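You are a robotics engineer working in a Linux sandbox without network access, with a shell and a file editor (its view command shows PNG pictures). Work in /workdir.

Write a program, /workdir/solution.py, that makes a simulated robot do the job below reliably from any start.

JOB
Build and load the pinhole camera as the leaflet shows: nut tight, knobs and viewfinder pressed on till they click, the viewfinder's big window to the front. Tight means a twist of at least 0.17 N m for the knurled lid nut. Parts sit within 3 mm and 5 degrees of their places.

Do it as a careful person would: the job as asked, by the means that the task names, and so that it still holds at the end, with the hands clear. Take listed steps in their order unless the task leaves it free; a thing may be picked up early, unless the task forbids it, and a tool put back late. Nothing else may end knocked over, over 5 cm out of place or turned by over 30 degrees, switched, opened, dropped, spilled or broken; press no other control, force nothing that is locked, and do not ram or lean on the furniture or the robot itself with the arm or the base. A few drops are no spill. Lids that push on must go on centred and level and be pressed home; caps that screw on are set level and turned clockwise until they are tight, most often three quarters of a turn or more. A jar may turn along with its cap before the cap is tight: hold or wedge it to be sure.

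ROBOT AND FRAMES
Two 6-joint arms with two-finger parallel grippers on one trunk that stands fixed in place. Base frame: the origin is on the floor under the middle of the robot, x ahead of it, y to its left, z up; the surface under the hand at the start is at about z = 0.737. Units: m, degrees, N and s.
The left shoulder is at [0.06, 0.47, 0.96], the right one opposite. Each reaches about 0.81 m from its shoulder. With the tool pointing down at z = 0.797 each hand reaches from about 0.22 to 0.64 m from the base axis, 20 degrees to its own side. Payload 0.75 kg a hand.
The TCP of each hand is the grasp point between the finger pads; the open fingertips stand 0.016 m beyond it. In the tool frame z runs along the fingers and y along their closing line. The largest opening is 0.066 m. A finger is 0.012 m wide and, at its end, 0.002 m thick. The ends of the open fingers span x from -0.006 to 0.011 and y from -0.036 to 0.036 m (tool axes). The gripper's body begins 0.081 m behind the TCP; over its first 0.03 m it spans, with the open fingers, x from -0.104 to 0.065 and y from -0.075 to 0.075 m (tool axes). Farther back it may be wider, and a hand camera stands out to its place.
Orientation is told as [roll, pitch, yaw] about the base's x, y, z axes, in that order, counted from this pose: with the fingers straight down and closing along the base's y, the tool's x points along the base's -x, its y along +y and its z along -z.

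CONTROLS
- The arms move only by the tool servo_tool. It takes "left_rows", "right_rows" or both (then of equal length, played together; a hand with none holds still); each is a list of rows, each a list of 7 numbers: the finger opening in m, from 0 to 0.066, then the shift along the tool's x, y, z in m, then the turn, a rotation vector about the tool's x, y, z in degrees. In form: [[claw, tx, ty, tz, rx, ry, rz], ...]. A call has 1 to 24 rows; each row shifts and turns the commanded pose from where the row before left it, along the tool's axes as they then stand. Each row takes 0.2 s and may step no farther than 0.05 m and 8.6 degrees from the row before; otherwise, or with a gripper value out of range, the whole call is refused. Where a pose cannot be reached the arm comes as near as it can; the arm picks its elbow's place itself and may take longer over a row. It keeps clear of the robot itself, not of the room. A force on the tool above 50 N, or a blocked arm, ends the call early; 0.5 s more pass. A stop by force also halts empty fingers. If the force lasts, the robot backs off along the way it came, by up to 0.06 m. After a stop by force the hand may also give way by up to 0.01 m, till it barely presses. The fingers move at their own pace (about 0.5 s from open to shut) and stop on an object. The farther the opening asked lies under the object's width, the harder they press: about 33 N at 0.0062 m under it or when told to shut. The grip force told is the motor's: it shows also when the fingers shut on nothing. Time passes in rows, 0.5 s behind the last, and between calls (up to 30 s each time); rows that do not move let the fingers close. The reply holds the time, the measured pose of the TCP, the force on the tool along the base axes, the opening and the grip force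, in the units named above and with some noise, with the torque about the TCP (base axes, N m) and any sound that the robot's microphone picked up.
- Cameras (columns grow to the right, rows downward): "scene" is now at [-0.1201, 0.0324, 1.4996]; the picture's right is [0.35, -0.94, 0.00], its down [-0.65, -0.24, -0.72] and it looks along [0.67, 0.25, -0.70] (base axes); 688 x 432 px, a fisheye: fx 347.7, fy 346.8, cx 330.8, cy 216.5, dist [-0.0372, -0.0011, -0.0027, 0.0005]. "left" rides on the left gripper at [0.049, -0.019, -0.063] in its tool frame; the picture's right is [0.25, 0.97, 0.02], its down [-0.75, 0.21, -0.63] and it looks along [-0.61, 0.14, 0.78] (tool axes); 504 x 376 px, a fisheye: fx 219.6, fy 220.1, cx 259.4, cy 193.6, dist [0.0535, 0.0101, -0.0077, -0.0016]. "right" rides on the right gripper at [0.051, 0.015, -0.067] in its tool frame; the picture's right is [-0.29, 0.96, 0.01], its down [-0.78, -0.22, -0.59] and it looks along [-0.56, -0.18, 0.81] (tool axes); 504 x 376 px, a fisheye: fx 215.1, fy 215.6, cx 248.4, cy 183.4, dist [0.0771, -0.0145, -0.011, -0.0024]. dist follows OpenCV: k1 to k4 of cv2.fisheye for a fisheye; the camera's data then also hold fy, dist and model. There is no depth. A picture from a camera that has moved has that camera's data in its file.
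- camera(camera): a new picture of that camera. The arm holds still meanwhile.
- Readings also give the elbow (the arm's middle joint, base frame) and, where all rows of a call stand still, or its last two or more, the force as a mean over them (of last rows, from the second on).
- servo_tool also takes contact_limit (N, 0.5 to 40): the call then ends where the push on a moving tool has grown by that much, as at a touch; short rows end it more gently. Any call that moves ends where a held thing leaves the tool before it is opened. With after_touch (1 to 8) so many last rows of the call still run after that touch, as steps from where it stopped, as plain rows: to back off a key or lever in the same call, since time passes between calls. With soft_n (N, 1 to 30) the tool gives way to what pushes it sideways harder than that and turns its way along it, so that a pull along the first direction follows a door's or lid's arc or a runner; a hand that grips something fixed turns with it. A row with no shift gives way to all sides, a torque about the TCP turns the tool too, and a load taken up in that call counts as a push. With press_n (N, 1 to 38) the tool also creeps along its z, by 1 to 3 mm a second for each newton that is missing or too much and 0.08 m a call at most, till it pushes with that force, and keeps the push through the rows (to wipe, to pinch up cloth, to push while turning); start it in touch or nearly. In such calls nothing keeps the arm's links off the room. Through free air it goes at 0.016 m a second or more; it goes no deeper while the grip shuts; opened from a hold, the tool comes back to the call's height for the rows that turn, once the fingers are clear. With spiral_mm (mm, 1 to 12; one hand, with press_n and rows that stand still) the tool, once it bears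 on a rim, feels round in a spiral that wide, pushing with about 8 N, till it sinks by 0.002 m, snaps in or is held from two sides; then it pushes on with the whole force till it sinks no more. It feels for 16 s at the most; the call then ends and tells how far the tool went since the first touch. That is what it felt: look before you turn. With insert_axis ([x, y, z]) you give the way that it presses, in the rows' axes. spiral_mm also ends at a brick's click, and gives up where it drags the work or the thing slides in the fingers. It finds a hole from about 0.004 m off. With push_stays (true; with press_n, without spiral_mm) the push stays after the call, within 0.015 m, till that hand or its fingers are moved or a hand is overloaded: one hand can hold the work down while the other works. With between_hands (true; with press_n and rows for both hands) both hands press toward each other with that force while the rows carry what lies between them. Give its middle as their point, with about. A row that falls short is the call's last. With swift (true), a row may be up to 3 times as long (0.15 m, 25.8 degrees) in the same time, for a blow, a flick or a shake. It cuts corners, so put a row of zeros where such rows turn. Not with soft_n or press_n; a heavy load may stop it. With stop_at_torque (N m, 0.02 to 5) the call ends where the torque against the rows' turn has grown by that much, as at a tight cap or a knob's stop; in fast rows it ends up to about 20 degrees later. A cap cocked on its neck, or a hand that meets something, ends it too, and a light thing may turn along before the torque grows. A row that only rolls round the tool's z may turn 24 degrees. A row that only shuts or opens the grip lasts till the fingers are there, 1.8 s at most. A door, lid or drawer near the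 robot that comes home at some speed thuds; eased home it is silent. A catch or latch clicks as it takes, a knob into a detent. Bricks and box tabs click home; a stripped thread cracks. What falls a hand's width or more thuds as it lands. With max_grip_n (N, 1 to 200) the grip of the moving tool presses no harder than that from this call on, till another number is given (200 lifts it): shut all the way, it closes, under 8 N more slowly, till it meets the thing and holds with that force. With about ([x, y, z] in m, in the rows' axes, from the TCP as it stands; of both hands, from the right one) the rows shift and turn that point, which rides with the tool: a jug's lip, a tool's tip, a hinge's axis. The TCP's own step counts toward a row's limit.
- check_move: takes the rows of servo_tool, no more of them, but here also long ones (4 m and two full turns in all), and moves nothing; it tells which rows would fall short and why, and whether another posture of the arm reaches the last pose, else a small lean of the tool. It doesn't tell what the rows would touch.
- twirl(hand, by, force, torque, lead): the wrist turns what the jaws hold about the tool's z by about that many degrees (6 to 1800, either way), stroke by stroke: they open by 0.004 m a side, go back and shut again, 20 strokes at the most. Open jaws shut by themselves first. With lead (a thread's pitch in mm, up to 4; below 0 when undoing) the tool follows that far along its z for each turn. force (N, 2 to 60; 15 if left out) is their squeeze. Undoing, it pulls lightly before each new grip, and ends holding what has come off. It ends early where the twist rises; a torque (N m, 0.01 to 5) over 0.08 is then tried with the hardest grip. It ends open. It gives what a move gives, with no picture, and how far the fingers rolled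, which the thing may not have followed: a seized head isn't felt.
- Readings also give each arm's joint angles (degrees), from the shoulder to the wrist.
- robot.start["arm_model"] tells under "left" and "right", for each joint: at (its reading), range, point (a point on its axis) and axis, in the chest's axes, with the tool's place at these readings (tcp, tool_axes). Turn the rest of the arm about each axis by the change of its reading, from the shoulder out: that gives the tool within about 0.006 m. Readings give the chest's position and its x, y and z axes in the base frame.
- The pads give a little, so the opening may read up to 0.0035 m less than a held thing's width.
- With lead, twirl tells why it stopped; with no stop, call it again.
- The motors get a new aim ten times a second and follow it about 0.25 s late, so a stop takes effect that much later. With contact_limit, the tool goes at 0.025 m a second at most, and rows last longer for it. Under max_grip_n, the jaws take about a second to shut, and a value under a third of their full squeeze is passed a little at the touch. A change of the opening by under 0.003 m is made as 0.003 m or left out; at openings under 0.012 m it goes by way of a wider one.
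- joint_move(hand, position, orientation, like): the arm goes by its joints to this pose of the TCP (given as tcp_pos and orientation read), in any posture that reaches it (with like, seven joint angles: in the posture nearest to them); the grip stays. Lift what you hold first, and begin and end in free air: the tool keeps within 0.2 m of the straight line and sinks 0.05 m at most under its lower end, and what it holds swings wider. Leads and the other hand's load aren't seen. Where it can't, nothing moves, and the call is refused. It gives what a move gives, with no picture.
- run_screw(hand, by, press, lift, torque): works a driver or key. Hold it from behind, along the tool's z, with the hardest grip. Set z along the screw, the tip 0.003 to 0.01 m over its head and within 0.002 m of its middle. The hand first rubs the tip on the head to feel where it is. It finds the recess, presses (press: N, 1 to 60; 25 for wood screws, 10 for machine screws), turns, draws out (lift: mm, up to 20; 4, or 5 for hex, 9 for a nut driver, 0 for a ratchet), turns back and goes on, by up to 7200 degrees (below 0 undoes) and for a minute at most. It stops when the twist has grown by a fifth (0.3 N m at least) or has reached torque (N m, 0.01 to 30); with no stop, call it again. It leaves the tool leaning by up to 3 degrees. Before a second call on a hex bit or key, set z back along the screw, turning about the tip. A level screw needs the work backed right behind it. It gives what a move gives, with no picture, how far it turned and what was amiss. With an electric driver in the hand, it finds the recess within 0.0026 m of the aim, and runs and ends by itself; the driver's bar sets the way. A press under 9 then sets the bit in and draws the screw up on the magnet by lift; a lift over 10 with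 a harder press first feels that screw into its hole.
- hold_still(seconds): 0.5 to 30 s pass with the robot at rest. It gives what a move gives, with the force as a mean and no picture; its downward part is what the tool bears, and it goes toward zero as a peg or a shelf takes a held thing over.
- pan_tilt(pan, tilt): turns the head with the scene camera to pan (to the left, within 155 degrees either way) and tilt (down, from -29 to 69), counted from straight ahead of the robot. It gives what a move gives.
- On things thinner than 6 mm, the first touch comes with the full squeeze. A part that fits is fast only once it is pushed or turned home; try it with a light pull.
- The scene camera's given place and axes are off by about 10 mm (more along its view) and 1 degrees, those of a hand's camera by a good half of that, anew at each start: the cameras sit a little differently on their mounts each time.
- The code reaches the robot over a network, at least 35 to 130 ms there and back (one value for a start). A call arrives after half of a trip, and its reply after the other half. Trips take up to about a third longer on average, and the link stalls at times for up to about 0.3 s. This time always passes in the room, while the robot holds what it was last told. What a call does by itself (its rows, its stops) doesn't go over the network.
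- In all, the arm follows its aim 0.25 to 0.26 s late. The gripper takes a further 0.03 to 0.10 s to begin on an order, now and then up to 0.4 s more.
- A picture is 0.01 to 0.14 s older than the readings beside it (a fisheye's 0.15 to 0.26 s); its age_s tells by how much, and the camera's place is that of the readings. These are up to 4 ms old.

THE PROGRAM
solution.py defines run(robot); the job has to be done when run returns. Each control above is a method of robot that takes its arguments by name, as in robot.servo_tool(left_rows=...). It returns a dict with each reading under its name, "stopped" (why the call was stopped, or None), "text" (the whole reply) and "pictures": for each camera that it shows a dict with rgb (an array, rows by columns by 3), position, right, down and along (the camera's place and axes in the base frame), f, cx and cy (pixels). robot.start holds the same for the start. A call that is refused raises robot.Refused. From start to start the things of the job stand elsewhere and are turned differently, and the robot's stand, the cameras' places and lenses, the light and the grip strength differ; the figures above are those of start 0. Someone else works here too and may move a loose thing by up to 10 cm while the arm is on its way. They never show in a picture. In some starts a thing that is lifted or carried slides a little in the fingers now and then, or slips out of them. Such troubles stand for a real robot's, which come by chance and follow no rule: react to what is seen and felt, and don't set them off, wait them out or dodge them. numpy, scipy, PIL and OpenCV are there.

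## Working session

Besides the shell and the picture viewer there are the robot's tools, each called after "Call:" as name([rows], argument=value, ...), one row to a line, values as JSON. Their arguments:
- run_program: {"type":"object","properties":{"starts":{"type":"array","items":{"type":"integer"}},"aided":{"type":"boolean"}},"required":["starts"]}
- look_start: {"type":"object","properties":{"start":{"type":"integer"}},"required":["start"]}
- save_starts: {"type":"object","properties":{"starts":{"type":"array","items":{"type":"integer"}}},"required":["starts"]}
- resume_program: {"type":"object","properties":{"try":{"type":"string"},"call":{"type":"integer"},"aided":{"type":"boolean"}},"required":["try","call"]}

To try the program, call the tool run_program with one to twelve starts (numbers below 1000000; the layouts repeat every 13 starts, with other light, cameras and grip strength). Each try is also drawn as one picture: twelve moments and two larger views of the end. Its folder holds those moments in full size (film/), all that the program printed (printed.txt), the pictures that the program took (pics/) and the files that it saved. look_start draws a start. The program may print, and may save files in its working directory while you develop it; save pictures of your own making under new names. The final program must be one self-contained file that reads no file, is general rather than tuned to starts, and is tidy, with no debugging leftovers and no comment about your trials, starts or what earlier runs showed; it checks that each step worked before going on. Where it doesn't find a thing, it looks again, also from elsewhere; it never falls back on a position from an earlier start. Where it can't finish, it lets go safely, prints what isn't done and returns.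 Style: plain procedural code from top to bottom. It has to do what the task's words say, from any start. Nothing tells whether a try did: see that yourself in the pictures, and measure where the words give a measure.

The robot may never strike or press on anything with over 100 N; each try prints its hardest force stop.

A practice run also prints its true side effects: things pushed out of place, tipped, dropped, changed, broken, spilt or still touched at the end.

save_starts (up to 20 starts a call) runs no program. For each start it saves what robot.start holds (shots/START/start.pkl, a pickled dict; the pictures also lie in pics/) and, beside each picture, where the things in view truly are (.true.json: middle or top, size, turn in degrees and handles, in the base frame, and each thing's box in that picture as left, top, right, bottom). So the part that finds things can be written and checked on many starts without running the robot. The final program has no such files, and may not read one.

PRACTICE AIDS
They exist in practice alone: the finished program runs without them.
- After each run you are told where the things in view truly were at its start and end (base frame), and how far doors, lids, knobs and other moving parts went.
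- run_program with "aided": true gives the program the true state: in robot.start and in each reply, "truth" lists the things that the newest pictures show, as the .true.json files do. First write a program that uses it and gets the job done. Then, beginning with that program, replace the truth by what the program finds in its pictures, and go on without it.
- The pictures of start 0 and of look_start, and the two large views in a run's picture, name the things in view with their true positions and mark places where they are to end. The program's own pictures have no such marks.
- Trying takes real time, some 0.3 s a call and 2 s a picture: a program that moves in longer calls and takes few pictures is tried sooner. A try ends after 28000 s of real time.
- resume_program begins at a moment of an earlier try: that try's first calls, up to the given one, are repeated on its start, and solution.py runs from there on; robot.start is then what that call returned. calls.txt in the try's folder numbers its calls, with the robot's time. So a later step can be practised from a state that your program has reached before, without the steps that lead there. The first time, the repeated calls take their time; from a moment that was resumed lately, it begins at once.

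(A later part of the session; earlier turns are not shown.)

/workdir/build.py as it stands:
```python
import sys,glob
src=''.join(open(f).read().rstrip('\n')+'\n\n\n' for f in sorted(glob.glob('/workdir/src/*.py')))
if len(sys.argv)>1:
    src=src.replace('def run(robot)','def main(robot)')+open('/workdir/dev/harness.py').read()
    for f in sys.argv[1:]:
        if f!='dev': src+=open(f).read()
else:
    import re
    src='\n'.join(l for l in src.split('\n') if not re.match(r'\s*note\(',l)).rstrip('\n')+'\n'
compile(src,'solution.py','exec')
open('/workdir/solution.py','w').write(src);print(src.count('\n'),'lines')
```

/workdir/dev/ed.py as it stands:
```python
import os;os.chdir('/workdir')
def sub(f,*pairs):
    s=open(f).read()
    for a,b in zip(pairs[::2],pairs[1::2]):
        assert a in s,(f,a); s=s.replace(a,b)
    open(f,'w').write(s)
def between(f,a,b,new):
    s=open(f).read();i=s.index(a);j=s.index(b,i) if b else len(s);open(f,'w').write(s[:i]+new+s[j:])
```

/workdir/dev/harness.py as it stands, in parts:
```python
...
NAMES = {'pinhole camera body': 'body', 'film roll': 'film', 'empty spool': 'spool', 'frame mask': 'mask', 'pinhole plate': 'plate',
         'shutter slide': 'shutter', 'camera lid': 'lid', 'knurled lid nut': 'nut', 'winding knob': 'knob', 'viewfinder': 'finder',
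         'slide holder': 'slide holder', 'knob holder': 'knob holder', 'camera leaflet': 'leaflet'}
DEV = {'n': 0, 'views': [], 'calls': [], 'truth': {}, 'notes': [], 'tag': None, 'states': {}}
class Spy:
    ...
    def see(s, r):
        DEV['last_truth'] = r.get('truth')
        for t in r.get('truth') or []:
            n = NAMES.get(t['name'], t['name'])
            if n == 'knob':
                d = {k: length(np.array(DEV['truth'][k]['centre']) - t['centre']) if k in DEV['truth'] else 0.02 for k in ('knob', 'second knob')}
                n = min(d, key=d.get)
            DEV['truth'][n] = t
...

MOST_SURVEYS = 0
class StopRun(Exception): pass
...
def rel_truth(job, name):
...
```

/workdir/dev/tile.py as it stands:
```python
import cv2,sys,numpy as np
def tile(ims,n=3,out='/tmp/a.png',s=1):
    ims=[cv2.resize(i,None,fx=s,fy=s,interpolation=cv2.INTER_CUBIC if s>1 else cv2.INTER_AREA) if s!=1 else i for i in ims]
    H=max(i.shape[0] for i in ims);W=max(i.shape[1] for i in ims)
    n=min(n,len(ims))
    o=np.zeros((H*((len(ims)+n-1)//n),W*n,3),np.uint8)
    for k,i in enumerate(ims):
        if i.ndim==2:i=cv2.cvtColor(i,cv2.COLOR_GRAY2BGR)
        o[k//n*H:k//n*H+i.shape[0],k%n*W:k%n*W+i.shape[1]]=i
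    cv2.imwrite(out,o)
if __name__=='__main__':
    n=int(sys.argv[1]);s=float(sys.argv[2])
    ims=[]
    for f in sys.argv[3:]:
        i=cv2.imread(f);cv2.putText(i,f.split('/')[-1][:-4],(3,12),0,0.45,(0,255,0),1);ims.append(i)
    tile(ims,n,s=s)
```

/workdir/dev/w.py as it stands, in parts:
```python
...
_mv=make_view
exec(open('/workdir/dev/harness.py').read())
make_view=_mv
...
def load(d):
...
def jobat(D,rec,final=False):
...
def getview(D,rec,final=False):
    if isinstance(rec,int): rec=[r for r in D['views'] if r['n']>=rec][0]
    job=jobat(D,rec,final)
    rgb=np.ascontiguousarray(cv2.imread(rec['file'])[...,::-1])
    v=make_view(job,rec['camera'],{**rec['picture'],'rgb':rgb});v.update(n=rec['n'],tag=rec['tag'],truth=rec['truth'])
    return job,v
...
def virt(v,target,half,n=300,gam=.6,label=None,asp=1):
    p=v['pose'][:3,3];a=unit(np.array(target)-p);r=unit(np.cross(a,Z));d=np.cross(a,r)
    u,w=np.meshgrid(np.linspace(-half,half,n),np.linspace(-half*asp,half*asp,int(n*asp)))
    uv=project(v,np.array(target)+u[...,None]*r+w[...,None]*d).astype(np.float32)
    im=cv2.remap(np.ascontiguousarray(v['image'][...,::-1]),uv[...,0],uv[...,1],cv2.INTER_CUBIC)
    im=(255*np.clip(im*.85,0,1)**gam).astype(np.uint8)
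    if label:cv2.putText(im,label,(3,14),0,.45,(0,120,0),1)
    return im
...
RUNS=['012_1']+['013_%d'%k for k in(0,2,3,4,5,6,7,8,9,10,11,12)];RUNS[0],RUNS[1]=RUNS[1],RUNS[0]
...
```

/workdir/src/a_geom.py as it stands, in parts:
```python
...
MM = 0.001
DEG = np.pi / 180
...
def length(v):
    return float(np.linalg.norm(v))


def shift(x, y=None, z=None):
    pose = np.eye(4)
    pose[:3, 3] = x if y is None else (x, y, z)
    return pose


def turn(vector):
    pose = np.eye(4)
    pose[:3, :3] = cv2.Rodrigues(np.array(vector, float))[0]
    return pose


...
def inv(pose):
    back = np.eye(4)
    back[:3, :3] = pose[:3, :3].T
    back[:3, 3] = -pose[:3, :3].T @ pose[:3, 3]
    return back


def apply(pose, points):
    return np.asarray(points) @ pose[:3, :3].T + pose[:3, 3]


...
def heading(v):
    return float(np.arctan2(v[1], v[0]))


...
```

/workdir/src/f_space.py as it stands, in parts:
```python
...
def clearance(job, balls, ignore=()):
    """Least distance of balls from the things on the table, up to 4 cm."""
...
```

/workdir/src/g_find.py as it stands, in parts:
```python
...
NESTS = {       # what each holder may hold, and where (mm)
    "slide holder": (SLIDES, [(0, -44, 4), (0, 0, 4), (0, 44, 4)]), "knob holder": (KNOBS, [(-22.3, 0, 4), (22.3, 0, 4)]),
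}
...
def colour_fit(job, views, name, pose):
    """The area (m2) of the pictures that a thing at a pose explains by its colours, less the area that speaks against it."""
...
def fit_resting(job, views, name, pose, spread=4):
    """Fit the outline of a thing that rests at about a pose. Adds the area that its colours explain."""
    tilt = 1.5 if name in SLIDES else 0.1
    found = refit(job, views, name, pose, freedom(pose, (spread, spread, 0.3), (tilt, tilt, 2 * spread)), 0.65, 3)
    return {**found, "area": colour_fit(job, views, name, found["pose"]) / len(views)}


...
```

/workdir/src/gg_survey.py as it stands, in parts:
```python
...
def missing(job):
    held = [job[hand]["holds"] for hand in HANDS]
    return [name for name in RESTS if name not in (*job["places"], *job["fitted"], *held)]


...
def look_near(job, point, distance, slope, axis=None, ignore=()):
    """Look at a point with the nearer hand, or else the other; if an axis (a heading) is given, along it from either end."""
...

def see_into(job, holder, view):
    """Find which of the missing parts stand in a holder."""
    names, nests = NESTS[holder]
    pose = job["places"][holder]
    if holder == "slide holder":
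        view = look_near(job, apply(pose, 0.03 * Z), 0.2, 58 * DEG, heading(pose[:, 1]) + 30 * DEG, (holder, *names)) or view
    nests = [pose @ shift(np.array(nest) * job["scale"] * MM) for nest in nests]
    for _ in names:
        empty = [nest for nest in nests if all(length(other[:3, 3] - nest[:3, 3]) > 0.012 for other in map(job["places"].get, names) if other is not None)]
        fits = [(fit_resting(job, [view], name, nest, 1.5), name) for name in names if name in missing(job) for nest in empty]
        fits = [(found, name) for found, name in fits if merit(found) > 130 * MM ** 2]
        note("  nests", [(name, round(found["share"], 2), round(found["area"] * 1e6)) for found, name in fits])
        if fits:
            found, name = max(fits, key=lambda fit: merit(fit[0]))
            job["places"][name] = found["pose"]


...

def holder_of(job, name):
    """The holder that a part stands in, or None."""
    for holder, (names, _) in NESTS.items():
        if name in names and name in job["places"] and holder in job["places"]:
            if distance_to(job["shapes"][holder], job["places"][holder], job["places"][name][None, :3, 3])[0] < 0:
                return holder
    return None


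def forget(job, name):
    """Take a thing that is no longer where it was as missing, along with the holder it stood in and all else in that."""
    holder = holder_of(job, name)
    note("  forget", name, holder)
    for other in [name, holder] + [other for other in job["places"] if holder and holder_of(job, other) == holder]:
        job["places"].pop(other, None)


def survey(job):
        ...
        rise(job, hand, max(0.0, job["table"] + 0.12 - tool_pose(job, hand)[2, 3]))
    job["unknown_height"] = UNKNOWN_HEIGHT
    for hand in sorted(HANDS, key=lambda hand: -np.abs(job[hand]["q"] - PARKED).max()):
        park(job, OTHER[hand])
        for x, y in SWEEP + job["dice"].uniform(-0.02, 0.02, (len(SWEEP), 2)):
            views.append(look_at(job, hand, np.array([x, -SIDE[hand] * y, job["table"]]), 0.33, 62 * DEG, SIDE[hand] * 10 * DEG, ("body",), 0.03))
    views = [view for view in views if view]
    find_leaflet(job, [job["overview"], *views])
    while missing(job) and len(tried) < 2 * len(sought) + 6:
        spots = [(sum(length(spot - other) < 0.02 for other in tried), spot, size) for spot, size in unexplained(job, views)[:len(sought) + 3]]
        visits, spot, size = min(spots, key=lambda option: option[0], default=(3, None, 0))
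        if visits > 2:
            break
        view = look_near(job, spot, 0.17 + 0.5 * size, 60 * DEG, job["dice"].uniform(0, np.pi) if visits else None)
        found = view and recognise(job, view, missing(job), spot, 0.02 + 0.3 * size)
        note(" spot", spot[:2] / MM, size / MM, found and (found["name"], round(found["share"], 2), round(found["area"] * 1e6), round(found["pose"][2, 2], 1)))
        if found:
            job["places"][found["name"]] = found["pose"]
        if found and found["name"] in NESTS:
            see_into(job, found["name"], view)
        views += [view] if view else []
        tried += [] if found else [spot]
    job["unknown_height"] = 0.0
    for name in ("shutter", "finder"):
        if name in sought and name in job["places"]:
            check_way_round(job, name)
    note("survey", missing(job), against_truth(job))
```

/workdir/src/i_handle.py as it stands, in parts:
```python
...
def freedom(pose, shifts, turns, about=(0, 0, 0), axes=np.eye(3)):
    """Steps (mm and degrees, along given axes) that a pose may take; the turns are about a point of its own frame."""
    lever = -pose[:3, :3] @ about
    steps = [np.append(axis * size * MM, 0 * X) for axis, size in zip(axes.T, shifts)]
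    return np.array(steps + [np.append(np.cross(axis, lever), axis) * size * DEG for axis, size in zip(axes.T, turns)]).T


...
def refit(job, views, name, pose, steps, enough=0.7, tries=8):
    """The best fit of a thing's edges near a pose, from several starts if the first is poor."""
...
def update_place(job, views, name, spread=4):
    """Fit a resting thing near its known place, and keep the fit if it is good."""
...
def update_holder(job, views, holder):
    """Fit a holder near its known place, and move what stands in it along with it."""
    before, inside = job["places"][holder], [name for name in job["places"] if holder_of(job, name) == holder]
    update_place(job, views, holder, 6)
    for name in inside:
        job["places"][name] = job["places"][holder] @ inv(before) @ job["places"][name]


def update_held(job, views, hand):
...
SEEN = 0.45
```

View /tmp/a.png

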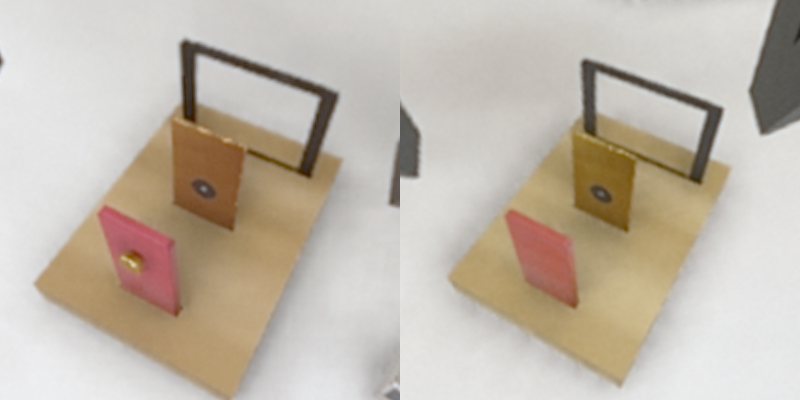

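```bash
cd /workdir && cat > /tmp/e.py <<'E'
exec(open('/workdir/dev/ed.py').read())
between('src/gg_survey.py','def see_into','def holder_of','''def see_into(job, holder):
    """Find which of the missing parts stand in a holder."""
    names = [name for name in NESTS[holder][0] if name in missing(job)]
    pose = job["places"][holder]
    side = job["dice"].choice((-30, 30)) * DEG
    view = names and look_near(job, apply(pose, 0.03 * Z), 0.19, 58 * DEG, heading(pose[:, 1]) + side, (holder, *NESTS[holder][0]))
    if view and update_holder(job, [view], holder):
        fill_nests(job, view, holder, names)
    elif view:
        forget(job, holder)


def fill_nests(job, view, holder, names):
    """Match parts to the free nests of a holder, by how their outlines and colours fit a view."""
    nests = [job["places"][holder] @ shift(np.array(nest) * job["scale"] * MM) for nest in NESTS[holder][1]]
    nests = [nest for nest in nests if clearance(job, np.append(apply(nest, 0.012 * Z), 0)[None], (holder,)) > 0.012]
    scores, poses = np.zeros((len(names), len(nests))), {}
    for row, column in np.ndindex(scores.shape):
        for way in range(1 + (names[row] == "shutter")):
            found = fit_resting(job, [view], names[row], nests[column] @ turn(Z * np.pi * way), 1.0)
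            score = found["share"] + found["area"] / (1500 * MM ** 2)
            if score > max(0.55, scores[row, column]):
                scores[row, column], poses[row, column] = score, found["pose"]
    note("  nests", holder, names, scores.ravel() * 100)
    for row, column in zip(*linear_sum_assignment(scores, maximize=True)):
        if scores[row, column]:
            job["places"][names[row]] = poses[row, column]


def check_way_round(job, name):
    """Look at the front or back of a part whose outline is the same both ways, and turn its known pose round if need be."""
    pose, evidence = job["places"][name], 0.0
    for side, slope in ((15, 40), (-25, 50), (35, 30)):
        view = look_near(job, apply(pose, job["shapes"][name]["high"] * 0.7 * Z), 0.15, slope * DEG, heading(pose[:, 1]) + side * DEG, (name,))
        found = view and refit(job, [view], name, pose, freedom(pose, (4, 4, 1.5), (0.5, 0.5, 2)))
        if found and found["share"] < SEEN:
            return forget(job, name)
        if found:
            evidence += colour_fit(job, [view], name, found["pose"]) - colour_fit(job, [view], name, found["pose"] @ turn(Z * np.pi))
        note("  way round", name, evidence * 1e6)
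        if abs(evidence) > 40 * MM ** 2:
            break
    job["places"][name] = pose @ turn(Z * np.pi * (evidence < 0))


''')
sub('src/gg_survey.py','see_into(job, found["name"], view)','see_into(job, found["name"])',
'''    while missing(job) and len(tried)''','''    for holder in set(NESTS) & set(job["places"]):
        see_into(job, holder)
    while missing(job) and len(tried)''',
'''    holder = holder_of(job, name)
    note("  forget"''','''    holder = name if name in NESTS else holder_of(job, name)
    note("  forget"''',
'tried += [] if found else [spot]','tried += [] if found and found["name"] in job["places"] else [spot]',
'round(found["pose"][2, 2], 1)','round(float(found["pose"][2, 2]), 1)')
sub('src/i_handle.py','''along with it."""''','''along with it. Gives whether it was seen."""''','    update_place(job, views, holder, 6)\n','    seen = update_place(job, views, holder, 6)\n','''@ inv(before) @ job["places"][name]
''','''@ inv(before) @ job["places"][name]
    return seen
''')
sub('dev/harness.py','MOST_SURVEYS = 0','MOST_SURVEYS = 3')
E
python3 /tmp/e.py; cat > /tmp/t.py <<'E'
exec(open('/workdir/dev/w.py').read())
G=pickle.load(open('/workdir/dev/G.pkl','rb'))
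def note(*a):
    if 'nests' in a[0]: global L;L=a[3].round().astype(int)
for run in RUNS[int(sys.argv[1])::2]:
    D=load(run);P=G[run][0];out=[]
    for holder,tags in (('slide holder',('slide holder','plate')),('knob holder',('knob holder','knob'))):
      for rec in [r for r in D['views'] if r['tag'] in tags][:2]:
        job,v=getview(D,rec,True);job['places']={k:p for k,p in P.items() if k not in NESTS[holder][0]}
        if length(v['pose'][:3,3]-P[holder][:3,3])>.3 or not update_holder(job,[v],holder): out.append('unseen');continue
        fill_nests(job,v,holder,NESTS[holder][0])
        true=[n for n in NESTS[holder][0] if length(P[n][:3,3]-P[holder][:3,3])<.05]
        got=[n for n in NESTS[holder][0] if n in job['places']]
        ok=len(true)==len(got) and (holder[0]=='k' or all(length(job['places'][n][:3,3]-P[n][:3,3])<.015 for n in got))
        out.append(('ok' if ok else 'BAD')+str(L[L>0]))
    print(run,*out)
E
python3 /tmp/t.py 0 > /tmp/o0 2>&1 & python3 /tmp/t.py 1 >/tmp/o1 2>&1; wait; cat /tmp/o0 /tmp/o1; python3 build.py dev
```

```text
013_0 ok[83 69 85 98] ok[89 67 70 98] unseen unseen
013_2 ok[125  58  96  88] ok[114  76  80 108] unseen unseen
013_4 ok[105  57  83 106  72] ok[96 64 96 87 67] ok[110 110] ok[105 105]
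013_6 ok[109  66  78  84] ok[103  74  83  91] ok[107 105 107 105] ok[102 100 102 100]
013_8 ok[116  63  87  98  58] ok[97 76 87 92 57] unseen ok[101 101]
013_10 ok[116  59  90 114  60] ok[ 94  75  78 112  57] ok[109 112 109 112] ok[108 100 108 100]
013_12 ok[105  79  84 113  55] ok[117  74  97  64  59] ok[114 111 114 111] ok[109 113 109 113]
012_1 ok[119  58  96 118  66] ok[99 69 89 96] ok[109 112 109 112] ok[98 91 98 91]
013_3 ok[117  65 107  89] ok[115  75  90 107] ok[110 110] ok[110 110]
013_5 ok[113  98 125  75] ok[98 79 91 67 99 56 63] ok[113 111 113 111] ok[109 113 109 113]
013_7 ok[112  62 118  90] ok[107  78  81 116] ok[115 115 115 115] ok[108 105 108 105]
013_9 ok[112  70 120 117  56] ok[110  75  87 108] ok[108 109 108 109] ok[107 106 107 106]
013_11 ok[117  57  87  60] ok[113  77  91  87] ok[115 115] ok[107 107]
2223 lines
```

Call:
run_program(starts=[0,5,6], aided=true)

```text
start 0: the program ran to its end; ended at 1180 s after 576 calls; force stops 0; side effects: pin nut is still touched; picture: runs/024_start0/film.png
truly, at the start (base frame, m): pinhole camera body middle [0.385, 0.053, 0.786], turned 62.0 degrees; film roll middle [0.633, 0.232, 0.77], turned 52.0 degrees; empty spool middle [0.454, 0.02, 0.77], turned 8.0 degrees; frame mask middle [0.57, 0.324, 0.775], turned 119.0 degrees; pinhole plate middle [0.53, 0.303, 0.775], turned -61.0 degrees; shutter slide middle [0.485, 0.278, 0.778], turned -63.0 degrees; camera lid middle [0.697, -0.274, 0.745], turned -51.0 degrees; knurled lid nut middle [0.667, -0.105, 0.743], turned 87.0 degrees; winding knob middle [0.644, -0.127, 0.752], turned -47.0 degrees; winding knob middle [0.521, -0.343, 0.752], turned -71.0 degrees; viewfinder middle [0.562, 0.194, 0.748], turned -72.0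 degrees; slide holder middle [0.529, 0.302, 0.746], turned -61.0 degrees; knob holder middle [0.569, -0.25, 0.747], turned 91.0 degrees
truly, at the end (base frame, m): pinhole camera body middle [0.331, 0.01, 0.786], turned -74.0 degrees; film roll middle [0.323, 0.071, 0.777], turned 20.0 degrees; shutter slide middle [0.302, 0.002, 0.795], turned -74.0 degrees; camera lid middle [0.335, 0.011, 0.821], turned -74.0 degrees; knurled lid nut middle [0.259, -0.462, 1.103], turned 73.0 degrees; winding knob middle [0.644, -0.127, 0.752], turned -47.0 degrees; winding knob middle [0.521, -0.343, 0.752], turned -71.0 degrees; viewfinder middle [0.562, 0.194, 0.748], turned -72.0 degrees
Not done: fit the nut, tighten the nut, fit the knob, fit the second knob, fit the finder.

start 5: the program ran to its end; ended at 2628 s after 1434 calls; force stops 0; side effects: none; picture: runs/024_start5/film.png
truly, at the start (base frame, m): pinhole camera body middle [0.56, 0.027, 0.785], turned -1.0 degrees; film roll middle [0.657, 0.125, 0.771], turned 71.0 degrees; empty spool middle [0.416, 0.112, 0.771], turned -15.0 degrees; frame mask middle [0.572, 0.314, 0.776], turned -120.0 degrees; pinhole plate middle [0.536, 0.335, 0.776], turned -120.0 degrees; shutter slide middle [0.5, 0.356, 0.778], turned 60.0 degrees; camera lid middle [0.6, -0.241, 0.748], turned -105.0 degrees; knurled lid nut middle [0.548, -0.058, 0.747], turned 126.0 degrees; winding knob middle [0.468, -0.189, 0.758], turned 21.0 degrees; winding knob middle [0.485, -0.228, 0.758], turned -78.0 degrees; viewfinder middle [0.542, 0.122, 0.751], turned 15.0 degrees; knob holder middle [0.476, -0.209, 0.75], turned -67.0 degrees; slide holder middle [0.535, 0.336, 0.749], turned -120.0 degrees
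truly, at the end (base frame, m): pinhole camera body middle [0.348, -0.018, 0.785], turned -74.0 degrees; shutter slide middle [0.321, -0.026, 0.793], turned -74.0 degrees; camera lid middle [0.352, -0.017, 0.817], turned -74.0 degrees; knurled lid nut middle [0.35, -0.018, 0.824], turned -101.0 degrees; winding knob middle [0.342, 0.036, 0.818], turned 148.0 degrees; winding knob middle [0.372, -0.068, 0.818], turned -131.0 degrees; viewfinder middle [0.344, 0.009, 0.828], turned -75.0 degrees
The camera is built and loaded.

start 6: the program ran to its end; ended at 1888 s after 981 calls; force stops 0; side effects: none; picture: runs/024_start6/film.png
truly, at the start (base frame, m): pinhole camera body middle [0.499, 0.166, 0.788], turned 109.0 degrees; film roll middle [0.732, 0.355, 0.773], turned -72.0 degrees; empty spool middle [0.722, -0.263, 0.773], turned -102.0 degrees; frame mask middle [0.5, 0.384, 0.778], turned 120.0 degrees; pinhole plate middle [0.461, 0.361, 0.778], turned -60.0 degrees; shutter slide middle [0.417, 0.336, 0.78], turned -60.0 degrees; camera lid middle [0.632, 0.118, 0.748], turned 114.0 degrees; knurled lid nut middle [0.463, -0.053, 0.747], turned 46.0 degrees; winding knob middle [0.538, -0.191, 0.759], turned 62.0 degrees; winding knob middle [0.561, -0.232, 0.759], turned 1.0 degrees; viewfinder middle [0.624, 0.285, 0.752], turned 36.0 degrees; knob holder middle [0.549, -0.212, 0.75], turned -61.0 degrees; slide holder middle [0.46, 0.361, 0.749], turned -60.0 degrees
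truly, at the end (base frame, m): pinhole camera body middle [0.33, 0.001, 0.788], turned -80.0 degrees; shutter slide middle [0.3, -0.004, 0.797], turned -80.0 degrees; camera lid middle [0.334, 0.002, 0.823], turned -80.0 degrees; knurled lid nut middle [0.332, 0.001, 0.831], turned -71.0 degrees; winding knob middle [0.33, 0.061, 0.825], turned 177.0 degrees; winding knob middle [0.35, -0.055, 0.825], turned 31.0 degrees; viewfinder middle [0.328, 0.032, 0.836], turned -81.0 degrees; slide holder middle [0.456, 0.361, 0.749], turned -59.0 degrees
The camera is built and loaded.
```

```bash
cd /workdir && cat > s <<'E'
#!/bin/bash
# ./s 024 : short story of each start
for d in runs/$1_start*; do k=${d#*start}; echo "== $k"; ./n $1_$k | grep -E "${2:-FITTED|CRASH|LOST|STRAINED|survey|forget|cpu|REPLY|no path|Not done|built}" | cut -c1-${3:-700}; done
E
chmod +x s; ./s 024
```

```text
== 0
102 survey [] []
113 STRAINED left [0.1 6.7 4]
119 STRAINED left [-0.4 7.2 -0.1]
233 FITTED mask TRUE off [1 0 -0.1] yaw -180 tilt 0
289 FITTED plate TRUE off [0.9 -1.4 2.9] yaw 0 tilt 8
344 FITTED shutter TRUE off [0 -0.3 0] yaw 0 tilt 0
404 FITTED film TRUE off [-1.1 -0.6 0] yaw 93 tilt 0
466 STRAINED left [-2.2 2.5 1.5]
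480 FITTED spool TRUE off [1.9 -0.1 0] yaw 66 tilt 0
558 FITTED lid TRUE off [0.1 -0.1 0.1] yaw 0 tilt 0
576 cpu 80.9
Not done: fit the nut, tighten the nut, fit the knob, fit the second knob, fit the finder.
== 5
83 survey [] []
97 STRAINED left [0 6.5 1.3]
188 FITTED mask TRUE off [0 0.6 0.2] yaw -180 tilt 0
242 FITTED plate TRUE off [0.1 0.1 0.2] yaw -180 tilt 0
345 FITTED shutter TRUE off [0.5 0.8 -0.2] yaw 0 tilt 0
405 FITTED film TRUE off [-0.7 -1.2 0.2] yaw -134 tilt 0
466 FITTED spool TRUE off [-1 1.2 0.2] yaw 38 tilt 0
478 STRAINED right [0.2 -4.6 -1.9]
1069 FITTED lid TRUE off [0.8 -1 0.2] yaw 0 tilt 0
1111 FITTED nut TRUE off [0.6 0.5 3.5] yaw -161 tilt 0
1123 STRAINED left [-1.4 -6.4 3.5]
1327 REPLY servo_tool {'heard': 'snap'}
1332 FITTED knob TRUE off [-0.6 -0.1 0.7] yaw -139 tilt 0
1374 REPLY servo_tool {'heard': 'snap'}
1379 FITTED second knob TRUE off [0.7 -0.2 0.7] yaw -57 tilt 0
1426 REPLY servo_tool {'heard': 'snap'}
1431 FITTED finder TRUE off [0.9 -0.3 -0.4] yaw -1 tilt 0
1434 cpu 97.1
The camera is built and loaded.
== 6
81 survey [] ['WRONG slide holder 12 mm 0 deg' 'WRONG mask 12 mm 1 deg' 'WRONG plate 12 mm 0 deg' 'WRONG film 14 mm 0 deg']
93 STRAINED left [-0.2 6.7 2.7]
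99 STRAINED left [-0.1 6.4 2.6]
186 FITTED mask TRUE off [0.2 -0.7 -0.2] yaw -180 tilt 0
236 FITTED plate TRUE off [-0.5 -0.2 -0.2] yaw -1 tilt 0
321 FITTED shutter TRUE off [-0.2 0.6 0.1] yaw 0 tilt 0
387 FITTED film TRUE off [0.5 0.9 -0.2] yaw -145 tilt 0
427 STRAINED right [0.4 -4.7 -2.6]
446 FITTED spool TRUE off [0.2 0.7 -0.2] yaw -85 tilt 0
486 no path right
515 no path right
515 no path right
523 FITTED lid TRUE off [-1.3 -0.8 1.6] yaw 0 tilt 0
585 FITTED nut TRUE off [0.2 -0.6 4.3] yaw 146 tilt 0
830 REPLY servo_tool {'heard': 'snap'}
835 FITTED knob TRUE off [-0.8 0.3 2.1] yaw -103 tilt 0
909 REPLY servo_tool {'heard': 'snap'}
914 FITTED second knob TRUE off [0.1 0.7 2.1] yaw 111 tilt 0
974 REPLY servo_tool {'heard': 'snap'}
979 FITTED finder TRUE off [-0.7 -0.8 1.1] yaw -1 tilt 0
981 cpu 80.4
The camera is built and loaded.
```

```bash
cd /workdir && ./n 024_0 100 125 | cut -c1-200; ./n 024_0 262 290 | cut -c1-200; ./n 024_0 558 600 | cut -c1-200 | head -14; echo; ./n 024_5 466 640 'rub|hover|lower|press|place' | cut -c1-200
```

```text
100 way round finder 38.4
102 way round finder 44.5
102 survey [] []
102 bring body [] [-49.8 -54.6 0 0 0 -136.9]
102 move to [330 0] -75 ('left', np.float64(0.08), 0)
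106 place body 0.916 1151 [-0.1 -0.1 0.4] [0.1 0.1 0]
110 down 0.268 [-0.1 -0.3]
112 closed body 5.3 6.35 [-0.2 -1.2 -0.2]
113 STRAINED left [0.1 6.7 4]
114 held body 0.928 359 [-0.5 0.1 0.1] [-0.1 -0.6 -0.5]
119 STRAINED left [-0.4 7.2 -0.1]
124 place body 0.829 654 [-0.6 -0.2 0.6] [-0.1 0.3 0]
124 bring body [] [0.6 -0.1 -0.6 0.1 -0.3 0]
263 hover 6.99 [0 -0.3 0 0.1 -0.4 -0.2]
264 rub -8.61 [-0.2 0.5 0] -1.83
271 sight 2 0.776 [0.8 -0.2 -0.7 0.7 0.1 0.5] body [-1.2 2.1 -0.7]
271 entered [0 -0.4 63.4 -1.3 0.7 0.2] [69.8]
272 lower 53.5 [-0.5 -0.1 51.6 -0.2 0.4 0.1] 4.01
273 lower 43.7 [-1.5 -0.8 42.4 -0.1 0.3 0] -2.48
274 lower 33.8 [-1.3 -0.6 31.5 -0.1 0.2 -0.2] -2.68
275 lower 24 [-1.4 -0.8 21.1 -0.1 0.2 -0.2] -2.61
279 place body 0.794 620 [-0.1 0.3 -0.4] [-0.1 0.3 0]
286 rub -1.59 [0 0.9 0.4] -2.69
289 place body 0.224 599 [6.7 -1 3.9] [-1.2 0.3 1.8]
289 FITTED plate TRUE off [0.9 -1.4 2.9] yaw 0 tilt 8
289 fetch shutter ('left', np.float64(0.09), 2)
558 place body 0.848 243 [-0.3 -1 1.9] [-0.5 -0.2 0.4]
558 FITTED lid TRUE off [0.1 -0.1 0.1] yaw 0 tilt 0
558 fetch nut ('right', np.float64(2.95), 45)
565 place nut 0.823 247 [1.2 -2.5 1] [-0.5 -0.1 -0.1]
572 down -0.235 [-0.1 -0.4]
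574 closed nut 21.6 23.3 [0.1 1.8 -0.6]
575 seat nut right False 0
575 seat nut right False 0
575 seat nut right False 0
575 seat nut right False 0
575 seat nut right False 0
575 seat nut right False 0
575 seat nut right False 0
575 seat nut right False 0

466 FITTED spool TRUE off [-1 1.2 0.2] yaw 38 tilt 0
466 fetch lid ('right', np.float64(0.64), 0)
478 STRAINED right [0.2 -4.6 -1.9]
478 down -0.15 [0.8 0.7]
480 closed lid 52.9 54 [0.4 2 -0.6]
481 seat lid right True 0
490 sight 2 0.833 [1.7 0.5 1.3 0.5 -0.4 1.4] body [0 0.4 -0.6]
504 sight 2 0.86 [-0.2 -0.6 -1.1 0 0.2 -0.5] body [1.4 -0.6 0.8]
504 entered [-0.6 -1 2.1 -0.3 -0.9 0] [18.3 5.5]
515 seat lid right True 0
524 sight 2 0.882 [0.3 0.7 0.5 0 0.7 0.3] body [0.8 0.6 -1.1]
539 sight 2 0.857 [-0.2 -1 -1.2 0.4 0 -0.5] body [1.3 0.6 0.6]
539 entered [-1.4 -1.1 1.8 -0.8 -0.7 0.2] [18.3 5.5]
550 seat lid right True 0
558 sight 2 0.878 [0.5 1.5 0.6 -0.4 1 0.7] body [2 0.8 -0.7]
590 sight 2 0.822 [0.1 -1.6 -1.1 0.4 0.1 -0.7] body [0 -2.5 0.7]
590 entered [-1.4 -1.4 3 -1.4 -1.1 -0.1] [18.3 5.5]
601 seat lid right True 0
609 sight 2 0.892 [0 0.9 0.8 -0.5 0.9 0.4] body [1.8 -0.9 0.1]
627 sight 2 0.849 [-0.3 -1.2 -2 0.5 0.5 -0.3] body [0.4 -1.8 0.2]
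627 entered [-1 -1.4 2.4 -1.2 -1 -0.3] [18.3 5.5]
638 seat lid right True 0
```

View /workdir/runs/024_start6/film.png

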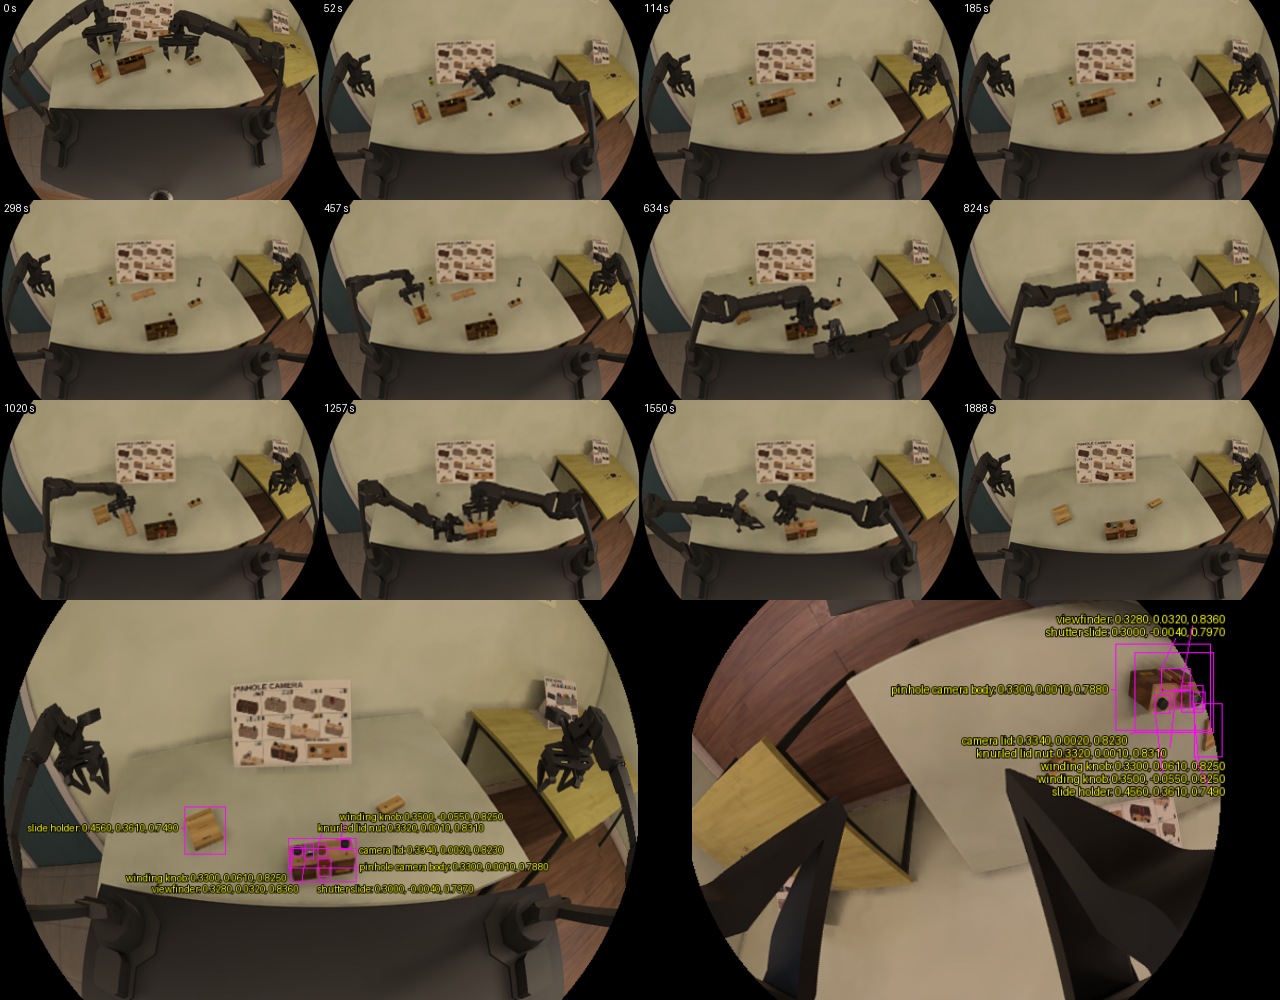

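```bash
cd /workdir && ./n 024_5 490 515 | cut -c1-120 | head -24; ./n 024_6 486 523 | cut -c1-120; cat > /tmp/t.py <<'E'
exec(open('/workdir/dev/w.py').read())
ims=[]
for run,a,b,ns in(('024_5',500,1075,(502,504,1090,1105)),('024_6',500,980,(545,570,800,960))):
    D=load(run);job=jobat(D,D['views'][-1]);out=[]
    for k,_,_,r in D['calls']:
        T={NAMES.get(t['name']):t for t in r.get('truth') or []}
        if a<=k<=b and 'lid' in T and 'body' in T:
            DEV['truth']=T;DEV['last_truth']=r['truth'];s=rel_truth(job,'lid')[9:].replace('  ',' ')
            z=(T['lid']['centre'][2]-T['body']['centre'][2])/MM-33*job['scale']
            if z<6 and (not out or out[-1][1]!=(round(z,1),T['lid']['tilt'])): out.append((k,(round(z,1),T['lid']['tilt'])))
    print(run,job['scale'],T.get('lid') or D['truth']['lid'],' '.join('%d:%.1f/%d'%(k,*o) for k,o in out))
    for n in ns:
        j,v=getview(D,n);ims.append(virt(v,apply(j['places']['body'],.07*Z),.085,480,label=run+' %d'%v['n'],asp=.55))
tile(ims,2)
E
python3 /tmp/t.py
```

```text
490 sight 2 0.833 [1.7 0.5 1.3 0.5 -0.4 1.4] body [0 0.4 -0.6]
492 hover 4.39 [-0.3 0 0 -0.1 -0.2 0]
493 rub -3.96 [-0.1 -0.3 0] -2.4
495 hover 6.79 [-0.3 -0.3 0 0.3 -0.4 0]
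496 rub -2.1 [-1 -1.8 0] -2.24
497 rub -3.55 [-1.5 -1.3 -0.1] -1.56
504 sight 2 0.86 [-0.2 -0.6 -1.1 0 0.2 -0.5] body [1.4 -0.6 0.8]
504 entered [-0.6 -1 2.1 -0.3 -0.9 0] [18.3 5.5]
505 rub 0.608 [1.2 0 0] -2.12
506 rub 0.607 [-0.7 -1.2 0.4] -5.57
507 rub 0.665 [0.1 -1.2 -0.3] -2.68
508 rub 0.561 [0 -1.2 -0.3] -3.67
509 rub 0.6 [-0.4 -1.2 -0.1] -4.29
510 rub 0.566 [0.3 -0.5 1.4] -3.03
511 rub 0.574 [0.5 -0.8 0.8] -5.31
512 rub 0.303 [0 -1.1 0.7] -6.35
513 rub 0.37 [-0.2 -1 1.2] -5.26
514 rub 0.323 [0.7 -0.9 0.1] -3.66
515 rub 0.307 [0.1 -0.7 0.9] -4.07
515 seat lid right True 0
486 no path right
490 sight 2 0.816 [0.4 -0.9 2.5 0.1 -2.1 -0.8] body [1.2 -0.4 0.3]
503 hover 7.7 [0.2 0.5 0 0.1 0 -0.1]
504 rub -9.23 [0.9 0.5 0] -2.08
510 hover 4.45 [0.1 0.2 0 -0.6 -0.2 -0.2]
511 rub -4.71 [0.1 1 -0.2] -3.23
515 no path right
515 no path right
518 sight 2 0.848 [-0.6 -2.5 0 0.1 -1.8 1.4] body [0 -0.9 -0.8]
518 entered [0.1 -2.5 1.4 -0.6 -0.5 -0.4] [19.8 5.9]
519 rub -0.0958 [2.5 0.6 0.5] -4.35
523 place body 0.823 237 [0.9 0.9 1.8] [0.3 0.3 0.5]
523 FITTED lid TRUE off [-1.3 -0.8 1.6] yaw 0 tilt 0
523 fetch nut ('right', np.float64(0.37), 8)
024_5 0.9635955296374712 {'name': 'camera lid', 'centre': [0.352, -0.017, 0.817], 'size': [0.145, 0.054, 0.014], 'yaw': -74.0, 'tilt': 0, 'foot_top_z': [0.811, 0.824]} 500:1.2/0 509:1.2/1 510:0.2/0 513:1.2/0 533:0.2/0 541:1.2/0 583:2.2/1 588:1.2/1 597:1.2/0 598:1.2/1 599:1.2/0 620:2.2/1 621:1.2/1 630:1.2/0 635:1.2/1 637:1.2/0 661:3.2/0 662:1.2/1 675:1.2/0 708:5.2/0 710:5.2/1 711:1.2/1 716:1.2/0 720:1.2/1 724:1.2/0 727:1.2/1 728:1.2/0 762:1.2/1 785:2.2/1 790:1.2/1 794:1.2/0 795:1.2/1 801:1.2/0 834:5.2/1 843:2.2/1 852:1.2/1 854:1.2/0 859:1.2/1 878:1.2/0 888:1.2/1 893:1.2/0 894:1.2/1 895:1.2/0 897:1.2/1 942:2.2/1 944:1.2/1 969:1.2/0 970:1.2/1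 983:1.2/0 1013:2.2/1 1053:1.2/0 1064:1.2/1 1066:0.2/0
024_6 1.0412032458025153 {'name': 'camera lid', 'centre': [0.334, 0.002, 0.823], 'size': [0.158, 0.059, 0.015], 'yaw': -80.0, 'tilt': 0, 'foot_top_z': [0.816, 0.831]} 511:1.6/1 514:1.6/0 552:0.6/0 556:1.6/0 558:0.6/0 560:1.6/0 561:0.6/0 562:1.6/0 623:0.6/0 628:0.6/1 629:0.6/0 635:1.6/0 662:0.6/0 663:1.6/0 664:0.6/0 665:1.6/0 692:0.6/0 693:1.6/0 694:0.6/0 695:1.6/0 730:0.6/0 732:1.6/0 774:0.6/0 831:1.6/2 832:0.6/0 867:0.6/1 868:0.6/2 873:0.6/1 875:0.6/0 974:0.6/1 976:0.6/0
```

View /tmp/a.png

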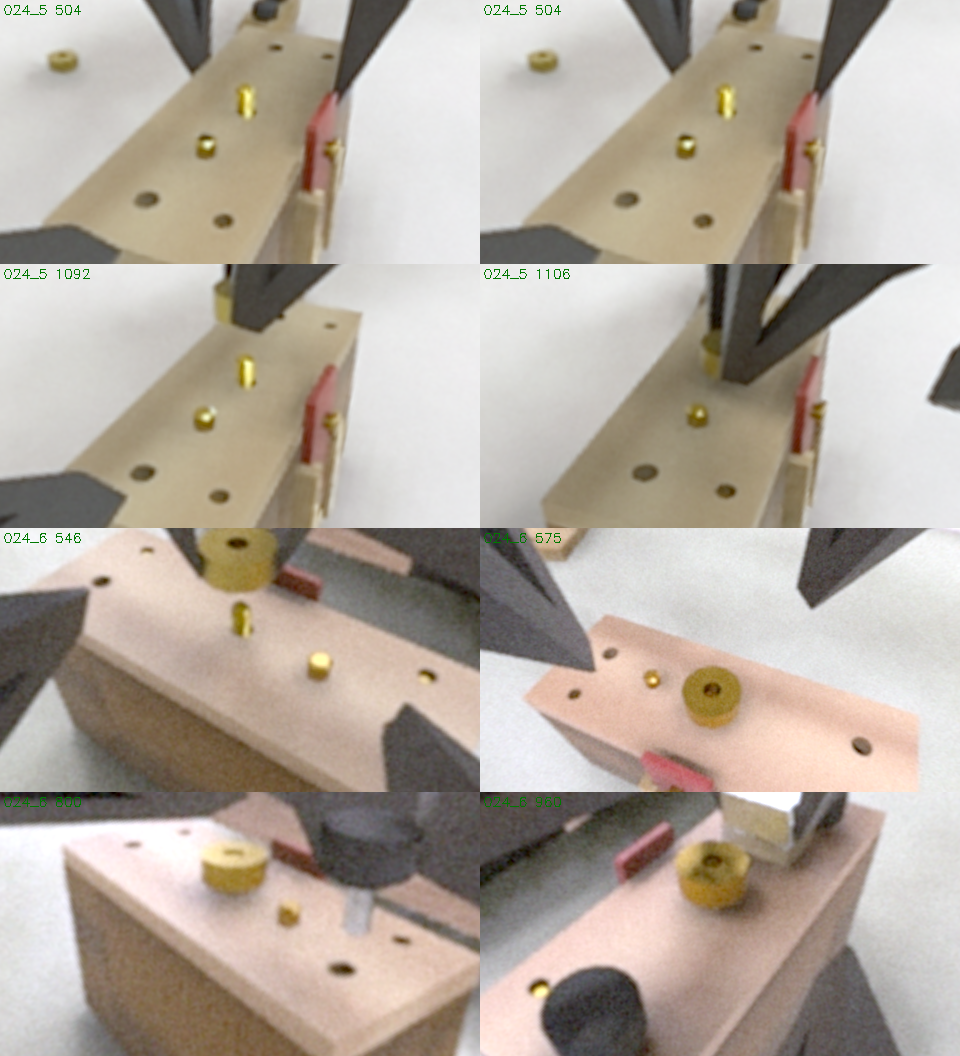

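```bash
cd /workdir && ./n 024_5 1111 1335 'rub|hover|press' | cut -c1-150; ./n 024_6 523 980 'rub|hover|press|place' | cut -c1-150
```

```text
1111 place body 0.761 737 [0.1 0.8 -0.3] [0.6 0.5 0]
1111 FITTED nut TRUE off [0.6 0.5 3.5] yaw -161 tilt 0
1117 place body 0.751 1090 [-0.4 0.2 0.2] [-0.1 0.3 0]
1120 place body 0.797 491 [0.1 -0.3 -0.5] [-0.5 -0.2 -0.4]
1122 reach [0.3 0.1 0.7 -0.5 -0.1 0]
1123 STRAINED left [-1.4 -6.4 3.5]
1126 reach [1.2 1.1 -1.4 -0.9 0.1 0.6]
1128 steady 65 180 53.8
1129 place body 0.701 692 [-0.7 0.1 0.8] [0.5 0.2 0.6]
1134 down 0.228 [-0.7 -0.2]
1180 stroke 0.0127 35 [-5 12 -1 9 6 10] 0.119 20.2 [1.7 -1.8 0.6]
1226 stroke 0.000867 37 [8 9 10 9 13 12] 0.129 20.2 [1.1 -1.4 -2]
1270 stroke 0.0301 35 [19 26 34 27 36 33] 0.356 19.9 [1.6 -2 -0.7]
1276 fetch knob ('right', np.float64(0.41), 7)
1283 place knob holder 0.923 492 [-0.7 -1.4 1.7] [-0.7 -0.1 -0.2]
1283 place knob 0.947 161 [0.7 -0.5 -1.3] [0.5 -0.1 0.4]
1286 down 0.876 [0.3 1]
1288 closed knob 19.6 21.2 [1.7 -0.2 0.6]
1289 seat knob right True 0
1298 sight 3 0.81 [-0.7 0.1 0.8 2.1 -1.2 0] body [1.1 -1.8 -0.5]
1321 sight 3 0.81 [1.4 -0.1 -0.9 0.8 1.6 0] body [0.2 -2.9 1.8]
1321 entered [0.8 0.1 6.7 -1.2 -2.1 -1.2] [14.4]
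1327 REPLY servo_tool {'heard': 'snap'}
1332 place body 0.702 644 [0.8 -0.1 0.1] [0.8 0.3 -0.7]
1332 FITTED knob TRUE off [-0.6 -0.1 0.7] yaw -139 tilt 0
1332 fetch second knob ('right', np.float64(0.07), 0)
523 FITTED lid TRUE off [-1.3 -0.8 1.6] yaw 0 tilt 0
523 fetch nut ('right', np.float64(0.37), 8)
534 down -0.4 [0 -0.3]
536 closed nut 21.9 22.9 [-0.1 -0.9 -0.4]
537 seat nut right True 0
546 sight 3 0.611 [1.1 -3.1 -2.2 1.1 2.3 0] body [0.6 -0.2 0.2]
580 sight 3 0.659 [-1.4 4.2 4.8 -1.1 -0.6 0] body [-2.5 3.7 0.1]
580 entered [-0.2 0.4 4.6 -0.8 1 0.5] [11.4]
585 FITTED nut TRUE off [0.2 -0.6 4.3] yaw 146 tilt 0
595 reach [0.8 0.8 0.7 0.2 -0.2 0.2]
596 reach [0.3 0 -0.7 0.1 0.3 0]
598 steady 50 180 58.6
604 down -0.336 [0.6 -0.3]
637 stroke -0.0163 26 [11 1 8 9 4 8] 0.108 21.4 [0.1 -1.1 -1.1]
670 stroke 0.00639 24 [0 6 4 7 1 1] 0.0793 21.9 [-0.5 -0.3 -1.8]
704 stroke 0.00998 25 [3 -2 3 0 3 7] 0.0704 22.1 [-0.3 -0.1 0.8]
738 stroke 0.0346 24 [0 2 -3 4 -3 -1] 0.0431 21.9 [-0.1 -0.8 0.8]
769 stroke 0.0182 23 [14 18 22 22 30 31] 0.306 20.6 [0 -1.2 -0.4]
775 fetch knob ('right', np.float64(0.48), 7)
787 down 0.642 [-0.2 -0.6]
789 closed knob 21.4 22.9 [0.2 1.4 0.7]
790 seat knob right True 0
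800 sight 3 0.742 [0 -3.7 -0.6 1.7 -0.9 -0.1] body [2.8 -3.3 0.6]
826 sight 3 0.851 [0.8 4.3 3.3 -0.7 2.7 0] body [-2.5 3.5 -0.2]
826 entered [1.3 -1.3 7.7 -3.5 -2.3 0] [15.6]
830 REPLY servo_tool {'heard': 'snap'}
835 FITTED knob TRUE off [-0.8 0.3 2.1] yaw -103 tilt 0
835 fetch second knob ('right', np.float64(0.09), 0)
845 down -0.707 [0.5 0.6]
847 closed second knob 21.4 22.9 [-1.3 0.5 -1.4]
848 seat second knob right True 0
857 sight 3 0.778 [0.2 -2.6 2.2 -0.9 0.6 0] body [1.1 -3 0]
874 sight 3 0.83 [-1.7 5.1 2.4 -4.1 -0.1 0] body [-1.5 2.8 -0.5]
874 entered [-1.1 -1.7 6.1 -6.1 2.5 0.6] [15.6]
883 sight 3 0.78 [1.3 -5.5 -2.2 4.6 0.5 0] body [0.9 -4.7 -1.1]
906 sight 3 0.858 [-1.8 3.6 1.9 0 -1.6 0] body [-1.5 3.4 -0.1]
906 entered [0 0 11.8 0.5 0.3 1.5] [15.6]
909 REPLY servo_tool {'heard': 'snap'}
914 FITTED second knob TRUE off [0.1 0.7 2.1] yaw 111 tilt 0
914 fetch finder ('left', np.float64(0.69), 7)
930 down 4.35 [-0.7 0]
933 fetch finder ('left', np.float64(0.8), 8)
947 down -1.08 [0.1 0]
949 closed finder 26.7 27.1 [-0.4 -0.1 -1.2]
950 seat finder left True 0
960 sight 3 0.771 [0.2 -0.5 -0.2 2.4 1.5 1.2] body [0.1 0.8 0.3]
971 sight 3 0.702 [0.1 -0.9 1.1 -0.5 -0.1 -1.7] body [-0.9 -0.2 -0.1]
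971 entered [-0.6 0.1 2.2 0.2 0.3 1.1] [6.2]
974 REPLY servo_tool {'heard': 'snap'}
979 FITTED finder TRUE off [-0.7 -0.8 1.1] yaw -1 tilt 0
```

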